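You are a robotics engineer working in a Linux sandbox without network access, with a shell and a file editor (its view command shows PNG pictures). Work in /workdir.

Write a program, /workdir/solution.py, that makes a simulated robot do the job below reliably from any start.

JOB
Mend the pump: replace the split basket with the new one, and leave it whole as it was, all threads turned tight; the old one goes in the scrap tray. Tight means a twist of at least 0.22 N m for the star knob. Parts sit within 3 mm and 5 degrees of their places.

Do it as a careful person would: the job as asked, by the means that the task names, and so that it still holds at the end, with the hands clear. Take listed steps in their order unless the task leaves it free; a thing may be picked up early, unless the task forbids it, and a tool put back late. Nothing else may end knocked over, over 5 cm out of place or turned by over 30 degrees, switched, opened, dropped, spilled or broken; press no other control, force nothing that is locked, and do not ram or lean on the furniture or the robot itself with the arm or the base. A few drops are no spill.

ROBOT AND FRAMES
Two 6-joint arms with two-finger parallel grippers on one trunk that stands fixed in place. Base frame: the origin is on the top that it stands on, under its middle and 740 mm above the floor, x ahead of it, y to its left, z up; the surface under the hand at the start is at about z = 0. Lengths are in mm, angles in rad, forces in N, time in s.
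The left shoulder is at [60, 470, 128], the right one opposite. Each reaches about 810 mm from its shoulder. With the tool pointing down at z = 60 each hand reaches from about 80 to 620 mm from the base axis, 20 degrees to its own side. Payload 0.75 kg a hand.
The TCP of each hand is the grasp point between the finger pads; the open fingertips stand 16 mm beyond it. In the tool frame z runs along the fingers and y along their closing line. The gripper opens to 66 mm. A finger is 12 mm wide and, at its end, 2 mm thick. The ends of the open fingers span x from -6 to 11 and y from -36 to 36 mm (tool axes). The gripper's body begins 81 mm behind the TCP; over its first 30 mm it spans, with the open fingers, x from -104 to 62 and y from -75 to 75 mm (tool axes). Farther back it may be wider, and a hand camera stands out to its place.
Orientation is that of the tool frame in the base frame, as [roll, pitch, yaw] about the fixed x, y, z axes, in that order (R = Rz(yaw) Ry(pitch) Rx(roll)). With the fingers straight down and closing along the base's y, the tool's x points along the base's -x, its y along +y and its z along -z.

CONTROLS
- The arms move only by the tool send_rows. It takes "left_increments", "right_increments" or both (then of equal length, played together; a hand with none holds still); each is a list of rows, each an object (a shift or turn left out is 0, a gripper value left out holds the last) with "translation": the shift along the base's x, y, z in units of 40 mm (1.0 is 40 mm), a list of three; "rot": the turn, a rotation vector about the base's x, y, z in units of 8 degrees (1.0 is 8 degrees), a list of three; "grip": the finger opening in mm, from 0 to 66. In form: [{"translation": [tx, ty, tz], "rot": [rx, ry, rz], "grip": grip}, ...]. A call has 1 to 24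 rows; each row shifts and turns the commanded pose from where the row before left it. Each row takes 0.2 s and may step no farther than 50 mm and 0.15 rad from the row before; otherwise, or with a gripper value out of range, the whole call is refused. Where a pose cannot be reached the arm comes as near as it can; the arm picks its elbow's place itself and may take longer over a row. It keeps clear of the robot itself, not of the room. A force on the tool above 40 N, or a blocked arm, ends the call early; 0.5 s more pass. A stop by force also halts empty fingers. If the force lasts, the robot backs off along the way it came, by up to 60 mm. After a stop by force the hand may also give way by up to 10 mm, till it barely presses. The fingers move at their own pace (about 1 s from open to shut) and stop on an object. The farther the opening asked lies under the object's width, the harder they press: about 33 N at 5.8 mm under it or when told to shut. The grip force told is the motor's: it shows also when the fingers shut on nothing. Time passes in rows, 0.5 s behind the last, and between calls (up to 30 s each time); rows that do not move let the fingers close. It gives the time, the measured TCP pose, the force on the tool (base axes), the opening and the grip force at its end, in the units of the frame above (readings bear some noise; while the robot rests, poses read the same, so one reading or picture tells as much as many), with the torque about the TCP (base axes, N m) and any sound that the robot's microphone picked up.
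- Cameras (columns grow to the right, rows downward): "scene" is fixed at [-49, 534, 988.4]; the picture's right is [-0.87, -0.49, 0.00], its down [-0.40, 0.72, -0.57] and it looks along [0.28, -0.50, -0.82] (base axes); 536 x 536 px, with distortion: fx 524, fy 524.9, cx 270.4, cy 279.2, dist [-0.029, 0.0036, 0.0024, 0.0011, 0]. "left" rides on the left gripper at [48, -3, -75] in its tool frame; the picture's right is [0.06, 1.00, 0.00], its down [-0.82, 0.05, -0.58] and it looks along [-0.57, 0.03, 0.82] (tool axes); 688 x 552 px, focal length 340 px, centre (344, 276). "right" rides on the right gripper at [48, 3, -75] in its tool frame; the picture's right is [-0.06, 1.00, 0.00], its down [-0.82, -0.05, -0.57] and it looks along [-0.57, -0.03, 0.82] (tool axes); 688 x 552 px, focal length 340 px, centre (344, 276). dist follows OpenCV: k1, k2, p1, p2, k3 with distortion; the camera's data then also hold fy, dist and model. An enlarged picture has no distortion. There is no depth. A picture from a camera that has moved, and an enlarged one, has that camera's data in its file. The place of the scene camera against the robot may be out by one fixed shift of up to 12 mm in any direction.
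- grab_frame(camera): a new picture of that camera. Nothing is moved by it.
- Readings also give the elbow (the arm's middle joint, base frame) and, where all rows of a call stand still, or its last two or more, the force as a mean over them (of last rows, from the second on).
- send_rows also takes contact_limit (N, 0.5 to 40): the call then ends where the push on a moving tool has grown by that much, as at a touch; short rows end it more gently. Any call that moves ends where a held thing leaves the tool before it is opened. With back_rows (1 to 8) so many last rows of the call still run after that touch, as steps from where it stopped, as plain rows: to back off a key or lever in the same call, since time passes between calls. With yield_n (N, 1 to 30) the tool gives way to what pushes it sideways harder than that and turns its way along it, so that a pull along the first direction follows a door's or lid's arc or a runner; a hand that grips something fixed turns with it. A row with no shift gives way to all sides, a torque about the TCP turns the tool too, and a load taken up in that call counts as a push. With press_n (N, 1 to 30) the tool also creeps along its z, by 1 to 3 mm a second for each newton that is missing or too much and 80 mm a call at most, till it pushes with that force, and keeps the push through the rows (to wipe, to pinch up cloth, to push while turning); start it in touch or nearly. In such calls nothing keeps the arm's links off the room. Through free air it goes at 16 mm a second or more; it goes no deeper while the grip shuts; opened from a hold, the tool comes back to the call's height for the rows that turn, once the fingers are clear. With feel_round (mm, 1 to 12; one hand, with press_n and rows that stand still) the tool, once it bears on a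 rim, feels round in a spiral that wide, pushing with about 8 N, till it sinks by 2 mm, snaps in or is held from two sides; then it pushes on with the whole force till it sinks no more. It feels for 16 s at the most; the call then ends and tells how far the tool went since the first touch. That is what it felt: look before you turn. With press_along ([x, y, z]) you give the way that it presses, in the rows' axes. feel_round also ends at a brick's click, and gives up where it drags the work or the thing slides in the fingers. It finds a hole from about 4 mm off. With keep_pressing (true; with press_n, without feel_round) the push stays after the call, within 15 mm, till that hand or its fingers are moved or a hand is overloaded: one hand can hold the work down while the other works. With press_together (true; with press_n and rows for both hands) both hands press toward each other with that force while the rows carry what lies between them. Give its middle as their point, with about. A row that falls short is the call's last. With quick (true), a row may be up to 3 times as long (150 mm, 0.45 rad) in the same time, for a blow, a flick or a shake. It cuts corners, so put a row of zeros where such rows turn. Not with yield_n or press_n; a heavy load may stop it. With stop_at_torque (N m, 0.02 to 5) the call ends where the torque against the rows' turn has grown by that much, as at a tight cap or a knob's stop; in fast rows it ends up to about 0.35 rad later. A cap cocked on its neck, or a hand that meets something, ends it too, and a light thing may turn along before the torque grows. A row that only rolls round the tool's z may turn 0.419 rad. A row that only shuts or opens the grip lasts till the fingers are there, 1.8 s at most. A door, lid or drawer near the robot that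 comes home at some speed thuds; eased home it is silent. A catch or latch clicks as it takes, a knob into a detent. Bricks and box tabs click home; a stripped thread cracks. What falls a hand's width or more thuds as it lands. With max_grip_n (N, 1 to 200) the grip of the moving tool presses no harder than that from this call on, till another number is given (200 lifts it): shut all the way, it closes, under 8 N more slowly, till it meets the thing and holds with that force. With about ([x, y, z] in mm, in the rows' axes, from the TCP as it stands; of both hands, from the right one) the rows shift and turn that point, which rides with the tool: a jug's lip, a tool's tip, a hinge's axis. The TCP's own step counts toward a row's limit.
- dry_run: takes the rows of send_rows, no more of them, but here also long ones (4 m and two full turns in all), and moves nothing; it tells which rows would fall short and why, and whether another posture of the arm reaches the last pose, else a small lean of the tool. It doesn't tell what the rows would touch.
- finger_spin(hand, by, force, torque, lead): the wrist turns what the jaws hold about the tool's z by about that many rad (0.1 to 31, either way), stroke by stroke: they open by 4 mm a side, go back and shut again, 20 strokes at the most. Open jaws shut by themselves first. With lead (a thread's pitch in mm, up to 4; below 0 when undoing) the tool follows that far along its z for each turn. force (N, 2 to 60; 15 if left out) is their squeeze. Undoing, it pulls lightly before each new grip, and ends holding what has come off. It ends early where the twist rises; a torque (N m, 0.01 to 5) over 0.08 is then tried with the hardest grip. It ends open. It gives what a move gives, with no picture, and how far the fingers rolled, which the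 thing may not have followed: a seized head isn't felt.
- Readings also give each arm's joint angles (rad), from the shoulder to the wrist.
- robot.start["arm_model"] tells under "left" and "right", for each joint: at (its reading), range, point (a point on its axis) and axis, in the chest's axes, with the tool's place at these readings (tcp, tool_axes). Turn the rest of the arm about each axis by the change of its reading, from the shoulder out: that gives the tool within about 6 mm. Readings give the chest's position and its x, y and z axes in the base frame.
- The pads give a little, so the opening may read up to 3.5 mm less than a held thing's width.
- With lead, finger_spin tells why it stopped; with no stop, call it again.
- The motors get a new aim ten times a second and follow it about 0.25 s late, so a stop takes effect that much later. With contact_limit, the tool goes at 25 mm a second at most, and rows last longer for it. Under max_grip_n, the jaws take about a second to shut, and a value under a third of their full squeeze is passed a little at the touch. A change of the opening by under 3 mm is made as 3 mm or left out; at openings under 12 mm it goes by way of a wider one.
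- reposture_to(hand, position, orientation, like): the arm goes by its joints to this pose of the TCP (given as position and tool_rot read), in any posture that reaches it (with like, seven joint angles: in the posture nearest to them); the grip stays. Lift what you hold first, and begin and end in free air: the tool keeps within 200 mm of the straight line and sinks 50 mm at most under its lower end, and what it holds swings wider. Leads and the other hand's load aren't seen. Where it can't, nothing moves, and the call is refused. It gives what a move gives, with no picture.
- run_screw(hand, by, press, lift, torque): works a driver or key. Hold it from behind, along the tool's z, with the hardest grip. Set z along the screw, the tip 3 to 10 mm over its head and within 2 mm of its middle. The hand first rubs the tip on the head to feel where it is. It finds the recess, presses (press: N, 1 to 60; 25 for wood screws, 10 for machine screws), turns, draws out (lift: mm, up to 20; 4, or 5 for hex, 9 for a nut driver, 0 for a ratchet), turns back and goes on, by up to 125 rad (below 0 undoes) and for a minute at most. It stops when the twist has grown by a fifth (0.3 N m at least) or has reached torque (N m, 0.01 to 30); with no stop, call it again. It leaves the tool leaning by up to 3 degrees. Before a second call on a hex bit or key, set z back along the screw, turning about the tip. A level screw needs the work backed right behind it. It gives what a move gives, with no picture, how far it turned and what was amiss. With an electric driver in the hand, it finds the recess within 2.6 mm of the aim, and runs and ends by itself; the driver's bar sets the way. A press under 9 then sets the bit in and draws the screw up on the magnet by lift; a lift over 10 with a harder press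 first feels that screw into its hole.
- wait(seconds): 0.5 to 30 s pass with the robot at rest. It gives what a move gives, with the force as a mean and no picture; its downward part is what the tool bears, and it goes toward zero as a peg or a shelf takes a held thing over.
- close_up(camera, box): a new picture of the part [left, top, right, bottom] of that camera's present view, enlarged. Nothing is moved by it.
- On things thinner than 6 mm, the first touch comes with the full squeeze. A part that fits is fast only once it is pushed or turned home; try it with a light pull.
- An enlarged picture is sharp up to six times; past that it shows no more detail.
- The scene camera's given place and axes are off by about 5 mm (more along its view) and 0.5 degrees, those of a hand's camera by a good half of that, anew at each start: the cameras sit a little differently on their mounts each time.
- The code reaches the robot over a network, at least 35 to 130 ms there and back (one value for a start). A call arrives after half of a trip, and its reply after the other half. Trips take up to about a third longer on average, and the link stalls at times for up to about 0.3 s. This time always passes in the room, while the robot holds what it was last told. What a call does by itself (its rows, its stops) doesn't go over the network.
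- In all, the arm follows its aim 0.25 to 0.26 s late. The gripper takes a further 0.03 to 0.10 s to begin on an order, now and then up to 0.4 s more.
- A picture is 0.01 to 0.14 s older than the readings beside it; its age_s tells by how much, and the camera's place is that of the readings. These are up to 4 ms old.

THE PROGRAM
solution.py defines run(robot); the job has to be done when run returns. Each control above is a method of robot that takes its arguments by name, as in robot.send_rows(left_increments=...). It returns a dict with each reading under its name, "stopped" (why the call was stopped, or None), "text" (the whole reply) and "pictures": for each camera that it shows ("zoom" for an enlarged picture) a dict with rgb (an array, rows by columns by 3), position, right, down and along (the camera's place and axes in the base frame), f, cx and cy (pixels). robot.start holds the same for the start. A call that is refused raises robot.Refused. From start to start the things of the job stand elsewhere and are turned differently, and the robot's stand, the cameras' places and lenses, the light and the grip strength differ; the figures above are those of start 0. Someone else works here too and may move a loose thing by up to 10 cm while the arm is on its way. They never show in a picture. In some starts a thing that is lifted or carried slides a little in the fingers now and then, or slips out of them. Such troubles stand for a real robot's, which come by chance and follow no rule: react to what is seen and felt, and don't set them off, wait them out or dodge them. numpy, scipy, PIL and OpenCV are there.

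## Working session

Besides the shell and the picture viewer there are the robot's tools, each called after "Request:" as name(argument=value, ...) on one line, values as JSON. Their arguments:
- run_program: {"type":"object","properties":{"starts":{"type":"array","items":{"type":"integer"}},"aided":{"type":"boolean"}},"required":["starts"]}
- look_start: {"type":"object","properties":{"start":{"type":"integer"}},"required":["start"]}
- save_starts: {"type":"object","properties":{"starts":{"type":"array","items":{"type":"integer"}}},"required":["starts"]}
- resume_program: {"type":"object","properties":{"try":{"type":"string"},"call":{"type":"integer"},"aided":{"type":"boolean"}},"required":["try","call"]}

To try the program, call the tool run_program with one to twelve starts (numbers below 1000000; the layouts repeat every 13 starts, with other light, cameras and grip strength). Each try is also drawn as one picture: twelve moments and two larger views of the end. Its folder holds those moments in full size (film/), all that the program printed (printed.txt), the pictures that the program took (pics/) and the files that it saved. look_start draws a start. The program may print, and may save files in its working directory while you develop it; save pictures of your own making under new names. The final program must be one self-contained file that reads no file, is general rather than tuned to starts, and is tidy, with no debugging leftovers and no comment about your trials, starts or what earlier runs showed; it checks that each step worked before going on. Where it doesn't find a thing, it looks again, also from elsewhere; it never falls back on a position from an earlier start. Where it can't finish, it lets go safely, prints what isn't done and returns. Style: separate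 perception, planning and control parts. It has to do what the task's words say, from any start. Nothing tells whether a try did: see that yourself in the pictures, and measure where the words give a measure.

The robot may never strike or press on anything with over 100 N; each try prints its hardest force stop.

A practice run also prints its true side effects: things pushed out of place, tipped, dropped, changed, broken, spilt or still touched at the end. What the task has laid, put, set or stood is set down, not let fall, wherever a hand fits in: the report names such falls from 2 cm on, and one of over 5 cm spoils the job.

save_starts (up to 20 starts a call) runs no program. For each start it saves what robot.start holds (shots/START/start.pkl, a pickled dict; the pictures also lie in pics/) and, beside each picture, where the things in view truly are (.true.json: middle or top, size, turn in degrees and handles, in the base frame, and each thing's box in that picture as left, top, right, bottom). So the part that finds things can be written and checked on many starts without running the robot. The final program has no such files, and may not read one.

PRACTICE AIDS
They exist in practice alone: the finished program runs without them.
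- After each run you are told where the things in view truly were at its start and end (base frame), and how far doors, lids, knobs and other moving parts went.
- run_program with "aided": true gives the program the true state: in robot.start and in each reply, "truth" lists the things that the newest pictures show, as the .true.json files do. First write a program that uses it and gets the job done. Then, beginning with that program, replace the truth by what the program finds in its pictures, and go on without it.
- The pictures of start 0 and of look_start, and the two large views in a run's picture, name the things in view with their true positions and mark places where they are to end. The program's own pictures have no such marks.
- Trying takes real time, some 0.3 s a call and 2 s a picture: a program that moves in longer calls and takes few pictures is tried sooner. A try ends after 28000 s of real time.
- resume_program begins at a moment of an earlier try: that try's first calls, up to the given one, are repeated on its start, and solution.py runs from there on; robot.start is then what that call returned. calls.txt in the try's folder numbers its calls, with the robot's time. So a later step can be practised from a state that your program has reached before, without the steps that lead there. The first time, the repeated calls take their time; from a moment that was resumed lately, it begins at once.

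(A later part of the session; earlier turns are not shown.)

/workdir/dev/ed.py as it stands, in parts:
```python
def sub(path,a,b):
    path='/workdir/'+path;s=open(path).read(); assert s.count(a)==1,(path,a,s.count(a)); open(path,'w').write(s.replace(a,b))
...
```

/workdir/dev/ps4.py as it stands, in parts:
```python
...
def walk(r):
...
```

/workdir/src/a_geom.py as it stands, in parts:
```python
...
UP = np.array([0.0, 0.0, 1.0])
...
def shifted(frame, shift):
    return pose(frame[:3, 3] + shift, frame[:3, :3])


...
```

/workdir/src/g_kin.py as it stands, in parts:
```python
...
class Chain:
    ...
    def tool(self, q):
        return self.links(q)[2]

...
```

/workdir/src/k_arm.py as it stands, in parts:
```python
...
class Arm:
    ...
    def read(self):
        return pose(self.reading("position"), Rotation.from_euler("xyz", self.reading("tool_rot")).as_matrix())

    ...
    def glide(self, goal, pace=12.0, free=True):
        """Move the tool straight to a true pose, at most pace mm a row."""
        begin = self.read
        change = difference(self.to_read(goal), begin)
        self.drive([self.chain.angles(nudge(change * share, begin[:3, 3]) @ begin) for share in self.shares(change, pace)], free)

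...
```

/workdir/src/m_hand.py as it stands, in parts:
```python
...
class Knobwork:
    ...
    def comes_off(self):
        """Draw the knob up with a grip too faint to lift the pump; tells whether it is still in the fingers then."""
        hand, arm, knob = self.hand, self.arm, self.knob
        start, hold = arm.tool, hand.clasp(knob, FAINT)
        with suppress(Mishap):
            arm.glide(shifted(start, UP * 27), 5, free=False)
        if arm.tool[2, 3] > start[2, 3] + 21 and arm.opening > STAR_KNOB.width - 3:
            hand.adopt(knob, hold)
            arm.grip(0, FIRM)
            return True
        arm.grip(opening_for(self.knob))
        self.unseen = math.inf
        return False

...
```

```bash
cd /workdir; cat dev/ed.py; cat mk.sh; python3 - <<'E'
import sys; sys.path.insert(0,'dev')
from ed import *
sub('src/m_hand.py','''        with suppress(Mishap):
            arm.glide(shifted(start, UP * 27), 5, free=False)
        if arm.tool[2, 3] > start[2, 3] + 21''','''        with suppress(Mishap):
            for rise in (27, 33):
                if arm.tool[2, 3] < start[2, 3] + 23:
                    arm.glide(shifted(start, UP * rise), 5, free=False)
        if arm.tool[2, 3] > start[2, 3] + 21''')
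E
cat src/*.py > /tmp/s.py; awk 'length>130{print FILENAME": "FNR": "length}' src/*.py | wc -l;  awk 'length>120' src/*.py | wc -l; awk 'length>130{print FILENAME":"FNR": "$0}' src/*.py
```

```text
def sub(path,a,b):
    path='/workdir/'+path;s=open(path).read(); assert s.count(a)==1,(path,a,s.count(a)); open(path,'w').write(s.replace(a,b))
def cut(path,a,b,new):
    path='/workdir/'+path;s=open(path).read(); assert s.count(a)==1,(path,a,s.count(a));i=s.index(a);j=s.index(b,i+1) if b else len(s);open(path,'w').write(s[:i]+new+s[j:])
#!/bin/sh
cd /workdir; cat src/*.py dev/x.py "$@" > solution.py
27
65
src/b_shape.py:39:                 rows.append(line(c.radius * out + UP * c.bottom, c.radius * out + UP * c.top, out, c.cue, 2.5).placed(c.frame).edges)
src/c_parts.py:39:         + joined((box((70, -74.5, 0), (74.5, 74.5, 25)) + box((72, -79, 25), (79, 79, TRAY_RIM))).placed(upright(0, 0, 0, side * TURN / 4))
src/c_parts.py:52:                 + joined(line((s * 20, t * 4.6, 102), (s * 20, t * 4.6, 124), (s, t, 0), ANY, 2) for s in (-1, 1) for t in (-1, 1)))
src/d_view.py:22:         self.cover = np.full((self.height, self.width), self.FAR, np.float32)   # the depth past which things are blocked from view
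src/d_view.py:61:             cv2.polylines(cover, [outline], True, depth.min() - margin, 1 + min(250, round(2 * margin * self.focal[0] / depth.min())))
src/e_hand.py:33:     fit = fit_shape(view, shape, np.eye(4), spread(3, 3, 3, 0.3, 0.3, 0.3), reach=6, start=max(guesses, key=lambda guess: guess[0])[1])
src/e_scan.py:29:     """The edge points that eye sees of a turned shape, slid along its rays onto a few levels, with their normals there and cues."""
src/e_scan.py:122:     fit = best_of([search_shape(view, kind.whole, frame @ upright(0, 0, 0, roll * DEG), *free_doubt(view, kind, frame), others, radius)
src/e_scan.py:194:         labels = cv2.connectedComponents(cv2.morphologyEx(area.astype(np.uint8), cv2.MORPH_OPEN, np.ones((5, 5))), connectivity=4)[1]
src/f_world.py:10: NO_GO = ROBOT + box((-900, 690, -100), (900, 990, 990)) + box((-900, -990, -100), (900, -690, 990))   # with what lies past its sides
src/f_world.py:38:         """Where a part may have fallen, up to half mm from centre: onto the table, onto the pot, part way into it or onto its seat."""
src/f_world.py:80:         return joined([self.things(part), ROBOT] + [other.kind.shape.placed(other.berth) for other in others if other.berth is not None])
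src/h_plan.py:54:     """Holds from all round on a fallen part, in which the hand stays clear of the part and, by the fingertips if need be, over what it lies on."""
src/h_plan.py:127:         return np.array([min(gap(cloud).min(), gap(forearm).min() - ARM_RADIUS) for gap in (obstacles.gap, self.world.table.clearance)])
src/h_plan.py:138:                 if chain.ease(tool) > 0.6 and self.gaps(side, chain.angles(tool), transform(tool, hand_points(OPEN)), obstacles).min() > MARGIN:
src/h_plan.py:236:                 groups = [[(0.0 if turn == 0 else 4.0 if kind.flat else 25.0, seat @ upright(0, 0, 0, turn * DEG)) for turn in turns]]
src/h_plan.py:245:             groups = ([(cost, frame @ standing) for frame in self.with_room(part, self.facing(side, spot, hold, range(-90, 91, 30)))]
src/h_plan.py:270:         """The best way to bring a part to goal, or None; it is first stood on the table if it has fallen or has to change hands."""
src/h_plan.py:276:             onward = self.direct(part, self.world.pump @ part.seat if goal == SEAT else self.world.tray.frame, goal == SEAT, goal, [second])
src/h_plan.py:303:         """Keep places on the table for the baskets that change hands and for the parts that come off; tells whether all got one."""
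src/h_plan.py:307:         for part, goal in [(world.old, TRAY_PLACE), (world.new, SEAT)] + [(part, ANYWHERE) for part in [world.lid, world.bar] + world.knobs]:
src/k_arm.py:281:         noise = np.linalg.inv(fit.information / 3 + np.linalg.inv(100 * (own + loose))) + spread(0.15, 0.15, 0.15, 0.05, 0.05, 0.05)
src/n_scout.py:112:         """Look closely for a part near a point; gives the support that it has there, and takes in how it lies if that is enough."""
src/n_scout.py:117:         fits = [fit_freely(view, part.kind, guess.frame, hand.in_the_way(part), 9) for guess in self.sightings(view, part, point, 100)[:4]]
src/n_scout.py:127:         """Find a part, from its trail outward, in whatever way it has come to rest; a poor match counts if there is no good one."""
src/n_scout.py:132:                 if guess.is_good(0.45, 40) and self.world.table.clearance(point) > -30 and all(length(point - other) > 60 for other in tried):
src/z_main.py:96:             places = [place] if place is not None else [frame for _, frame in self.planner.places(hand.side, hand.part, hand.hold, goal)]
```

```bash
cd /workdir; cat src/*.py > /tmp/s.py; python3 - <<'E'
import ast,re,collections
src=open('/tmp/s.py').read();t=ast.parse(src)
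names=collections.Counter()
for n in ast.walk(t):
    if isinstance(n,ast.Name) and isinstance(n.ctx,ast.Load): names[n.id]+=1
    if isinstance(n,ast.Attribute) and isinstance(n.ctx,ast.Load): names[n.attr]+=1
    if isinstance(n,ast.keyword) and n.arg: names['kw:'+n.arg]+=1
for n in ast.walk(t):
    if isinstance(n,(ast.FunctionDef,ast.ClassDef)) and not names[n.name] and not n.name.startswith('__'): print('unused def',n.name)
    if isinstance(n,(ast.Import,ast.ImportFrom)):
        for a in n.names:
            if not names[(a.asname or a.name)]: print('unused import',a.name)
    if isinstance(n,ast.Attribute) and isinstance(n.ctx,ast.Store) and not names[n.attr]: print('unused attr',n.attr)
for n in t.body:
    if isinstance(n,ast.Assign):
        for x in ast.walk(n):
            if isinstance(x,ast.Name) and isinstance(x.ctx,ast.Store) and not names[x.id]: print('unused const',x.id)
for f in ast.walk(t):
    if isinstance(f,ast.FunctionDef):
        loads={x.id for x in ast.walk(f) if isinstance(x,ast.Name) and isinstance(x.ctx,ast.Load)}
        for x in ast.walk(f):
            if isinstance(x,ast.Name) and isinstance(x.ctx,ast.Store) and x.id not in loads and x.id!='_': print('unused local',f.name,x.id)
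        for a in f.args.args:
            if a.arg not in loads and a.arg!='self': print('unused arg',f.name,a.arg)
E
```

```text
unused local scan score
unused local scan score
```

```bash
cd /workdir; cp -r src bak/src_035pre; awk 'length>120 && length<=130{print FILENAME":"FNR": "$0}' src/*.py
```

```text
src/b_shape.py:30:         return Shape(edges, *([s._replace(frame=frame @ s.frame) for s in solids] for solids in (self.cylinders, self.boxes)))
src/b_shape.py:81:                                                        np.maximum(c.bottom - local[..., 2], local[..., 2] - c.top)], -1)))
src/b_shape.py:96:                                                np.linspace(0, TURN, max(1, math.ceil(TURN * r / step)), endpoint=False)]))
src/c_parts.py:43:         + cylinder(67, 0, RIM_Z, bore=54) + box((-12, 66, 145), (12, 96, RIM_Z)) + box((-12, -96, 145), (12, -66, RIM_Z))
src/c_parts.py:50: WHOLE_BASKET = (Shape(BASKET.edges, boxes=BASKET.boxes) + cylinder(51, 96, 99.5) + ring(51, 96, ANY, 60) + ring(34.5, 0, ANY, 48)
src/d_view.py:204:     score = (np.clip(contrast(slope, edges[:, 9:]), -0.1, 0.3) * free).mean(0).reshape(len(steps), -1).astype(np.float32)
src/e_hand.py:32:     guesses = [guess for depth in range(-14, 15, 2) for guess in best_shifts(view, shape, pose(depth * given[:3, 2]), 54, keep=1)]
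src/e_scan.py:84:     """How far a fallen part may lie from frame, most of all along the line of sight and about its own axis; and the pivot."""
src/e_scan.py:86:     ray, axis = np.r_[10 * (middle - view.eye) / length(middle - view.eye), 0, 0, 0], np.r_[0, 0, 0, 12 * DEG * frame[:3, 2]]
src/e_scan.py:95:     """The turn about its axis that lays the handle of a standing basket, which is light throughout, on the one in the picture."""
src/e_scan.py:125:         return fit_shape(view, kind.whole, fit.frame @ handle_turn(view, fit.frame), *free_doubt(view, kind, frame), others, 4)
src/e_scan.py:187:         unknown = free & (self.depths(self.depths(self.bare | ~free) <= 45) > 45)     # narrow bare strips may be part of a thing
src/e_scan.py:203:         index = np.clip(np.round((points[..., :2] - self.grid[0, 0, :2]) / self.STEP).astype(int), 0, len(self.depth) - 1)
src/f_world.py:70:         return joined(part.kind.shape.placed(part.frame) for part in self.parts if part.frame is not None and part not in but)
src/f_world.py:78:         """What leaves no room for a part on the table: the other things and the places kept for them; the baskets take turns."""
src/h_plan.py:50:     return [hold_for(part.kind, heading, tilt * DEG) for heading in headings for tilt in range(0, 41, 2 if on_stud else 4)]
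src/h_plan.py:104:     """A way to take a part: with which arm, how held, to which goal, and to which spot if it is to change hands there."""
src/h_plan.py:125:         """How far the forearm at these joint angles, and a cloud of points, stay off the obstacles and off the unknown areas."""
src/h_plan.py:130:         """Poses from which the hand's camera sees point clear of the fingers, from about that far if it can, best first."""
src/h_plan.py:162:             if all(self.chains[side].ease(grasp_of(STAR_KNOB, top, turn_z(s * turn * DEG) @ axes)) > 0.55 for s in (-1, 1)):
src/h_plan.py:169:         """How awkward it is to have a part so held at frame; None where it can't be done, with less to spare once it is held."""
src/h_plan.py:215:         cost = np.abs(out - 360) / 12 + np.linalg.norm(places - world.pump[:3, 3], axis=1) / 60 + np.maximum(excess, 0).sum(0)
src/h_plan.py:249:             strains = [(cost, frame, self.strain(side, part, frame, hold, goal == SEAT, obstacles)) for cost, frame in group]
src/h_plan.py:259:             for cost, hold in self.holds(side, part, frame, on_pump)[:2 if goal == ANYWHERE and not part.fallen else None]:
src/h_plan.py:294:                 strains = [(cost, hold, self.strain(first, part, place, hold, False, obstacles)) for cost, hold in holds]
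src/h_plan.py:334:                 nodes += [self.raised(side, shifted(end, turn_z(turn * DEG) @ (100, 0, 0)), rise) for turn in range(0, 360, 45)]
src/k_arm.py:131:                                                      orientation=angles.tolist(), like=list(self.reading("joint angles")))
src/k_arm.py:173:         self.drive([self.chain.angles(nudge(change * share, begin[:3, 3]) @ begin) for share in self.shares(change, pace)], free)
src/k_arm.py:249:         """Find how the camera sits on the hand, with one more picture of the open fingers; tells whether that worked."""
src/k_arm.py:269:         return search_shape(view, shape, frame, 2 * own + loose, pivot, others, int(np.clip(radius, 9, 120))), own, loose
src/m_hand.py:252:         for offset in ((0, 0), (1, 0), (-1, 0), (0, 0), (2, 0), (-2, 0), (0, 1), (0, -1), (1, 1), (-1, -1), (1, -1), (-1, 1)):
src/m_hand.py:300:         """Correct the pump's place by the knob's, and the knob's height where the count of its turns is clearly wrong."""
src/m_hand.py:346:         """Start the held knob, which is pressed on its stud, on the thread; where it doesn't take, it is held over it."""
src/m_hand.py:384:         """Turn the knob slowly, grip by grip, till it stands the twist that is due; gives up if it still runs freely."""
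src/n_scout.py:73:         """Make sure of the pump's place, with the given hand if the pump is still there; but is a part that may be off it."""
src/n_scout.py:109:         return fallen_candidates(view, part.kind, world.landing_areas(part, centre, half), [(world.things(part), np.eye(4))])
src/n_scout.py:118:         fits = by_merit(fit for fit in fits if fit.count > 0.3 * len(part.kind.whole.edges) and world.could_rest(part, fit.frame))
src/z_main.py:57:         """The way to carry a part; where there is none, the table is looked over for more room, and then any hold will do."""
```

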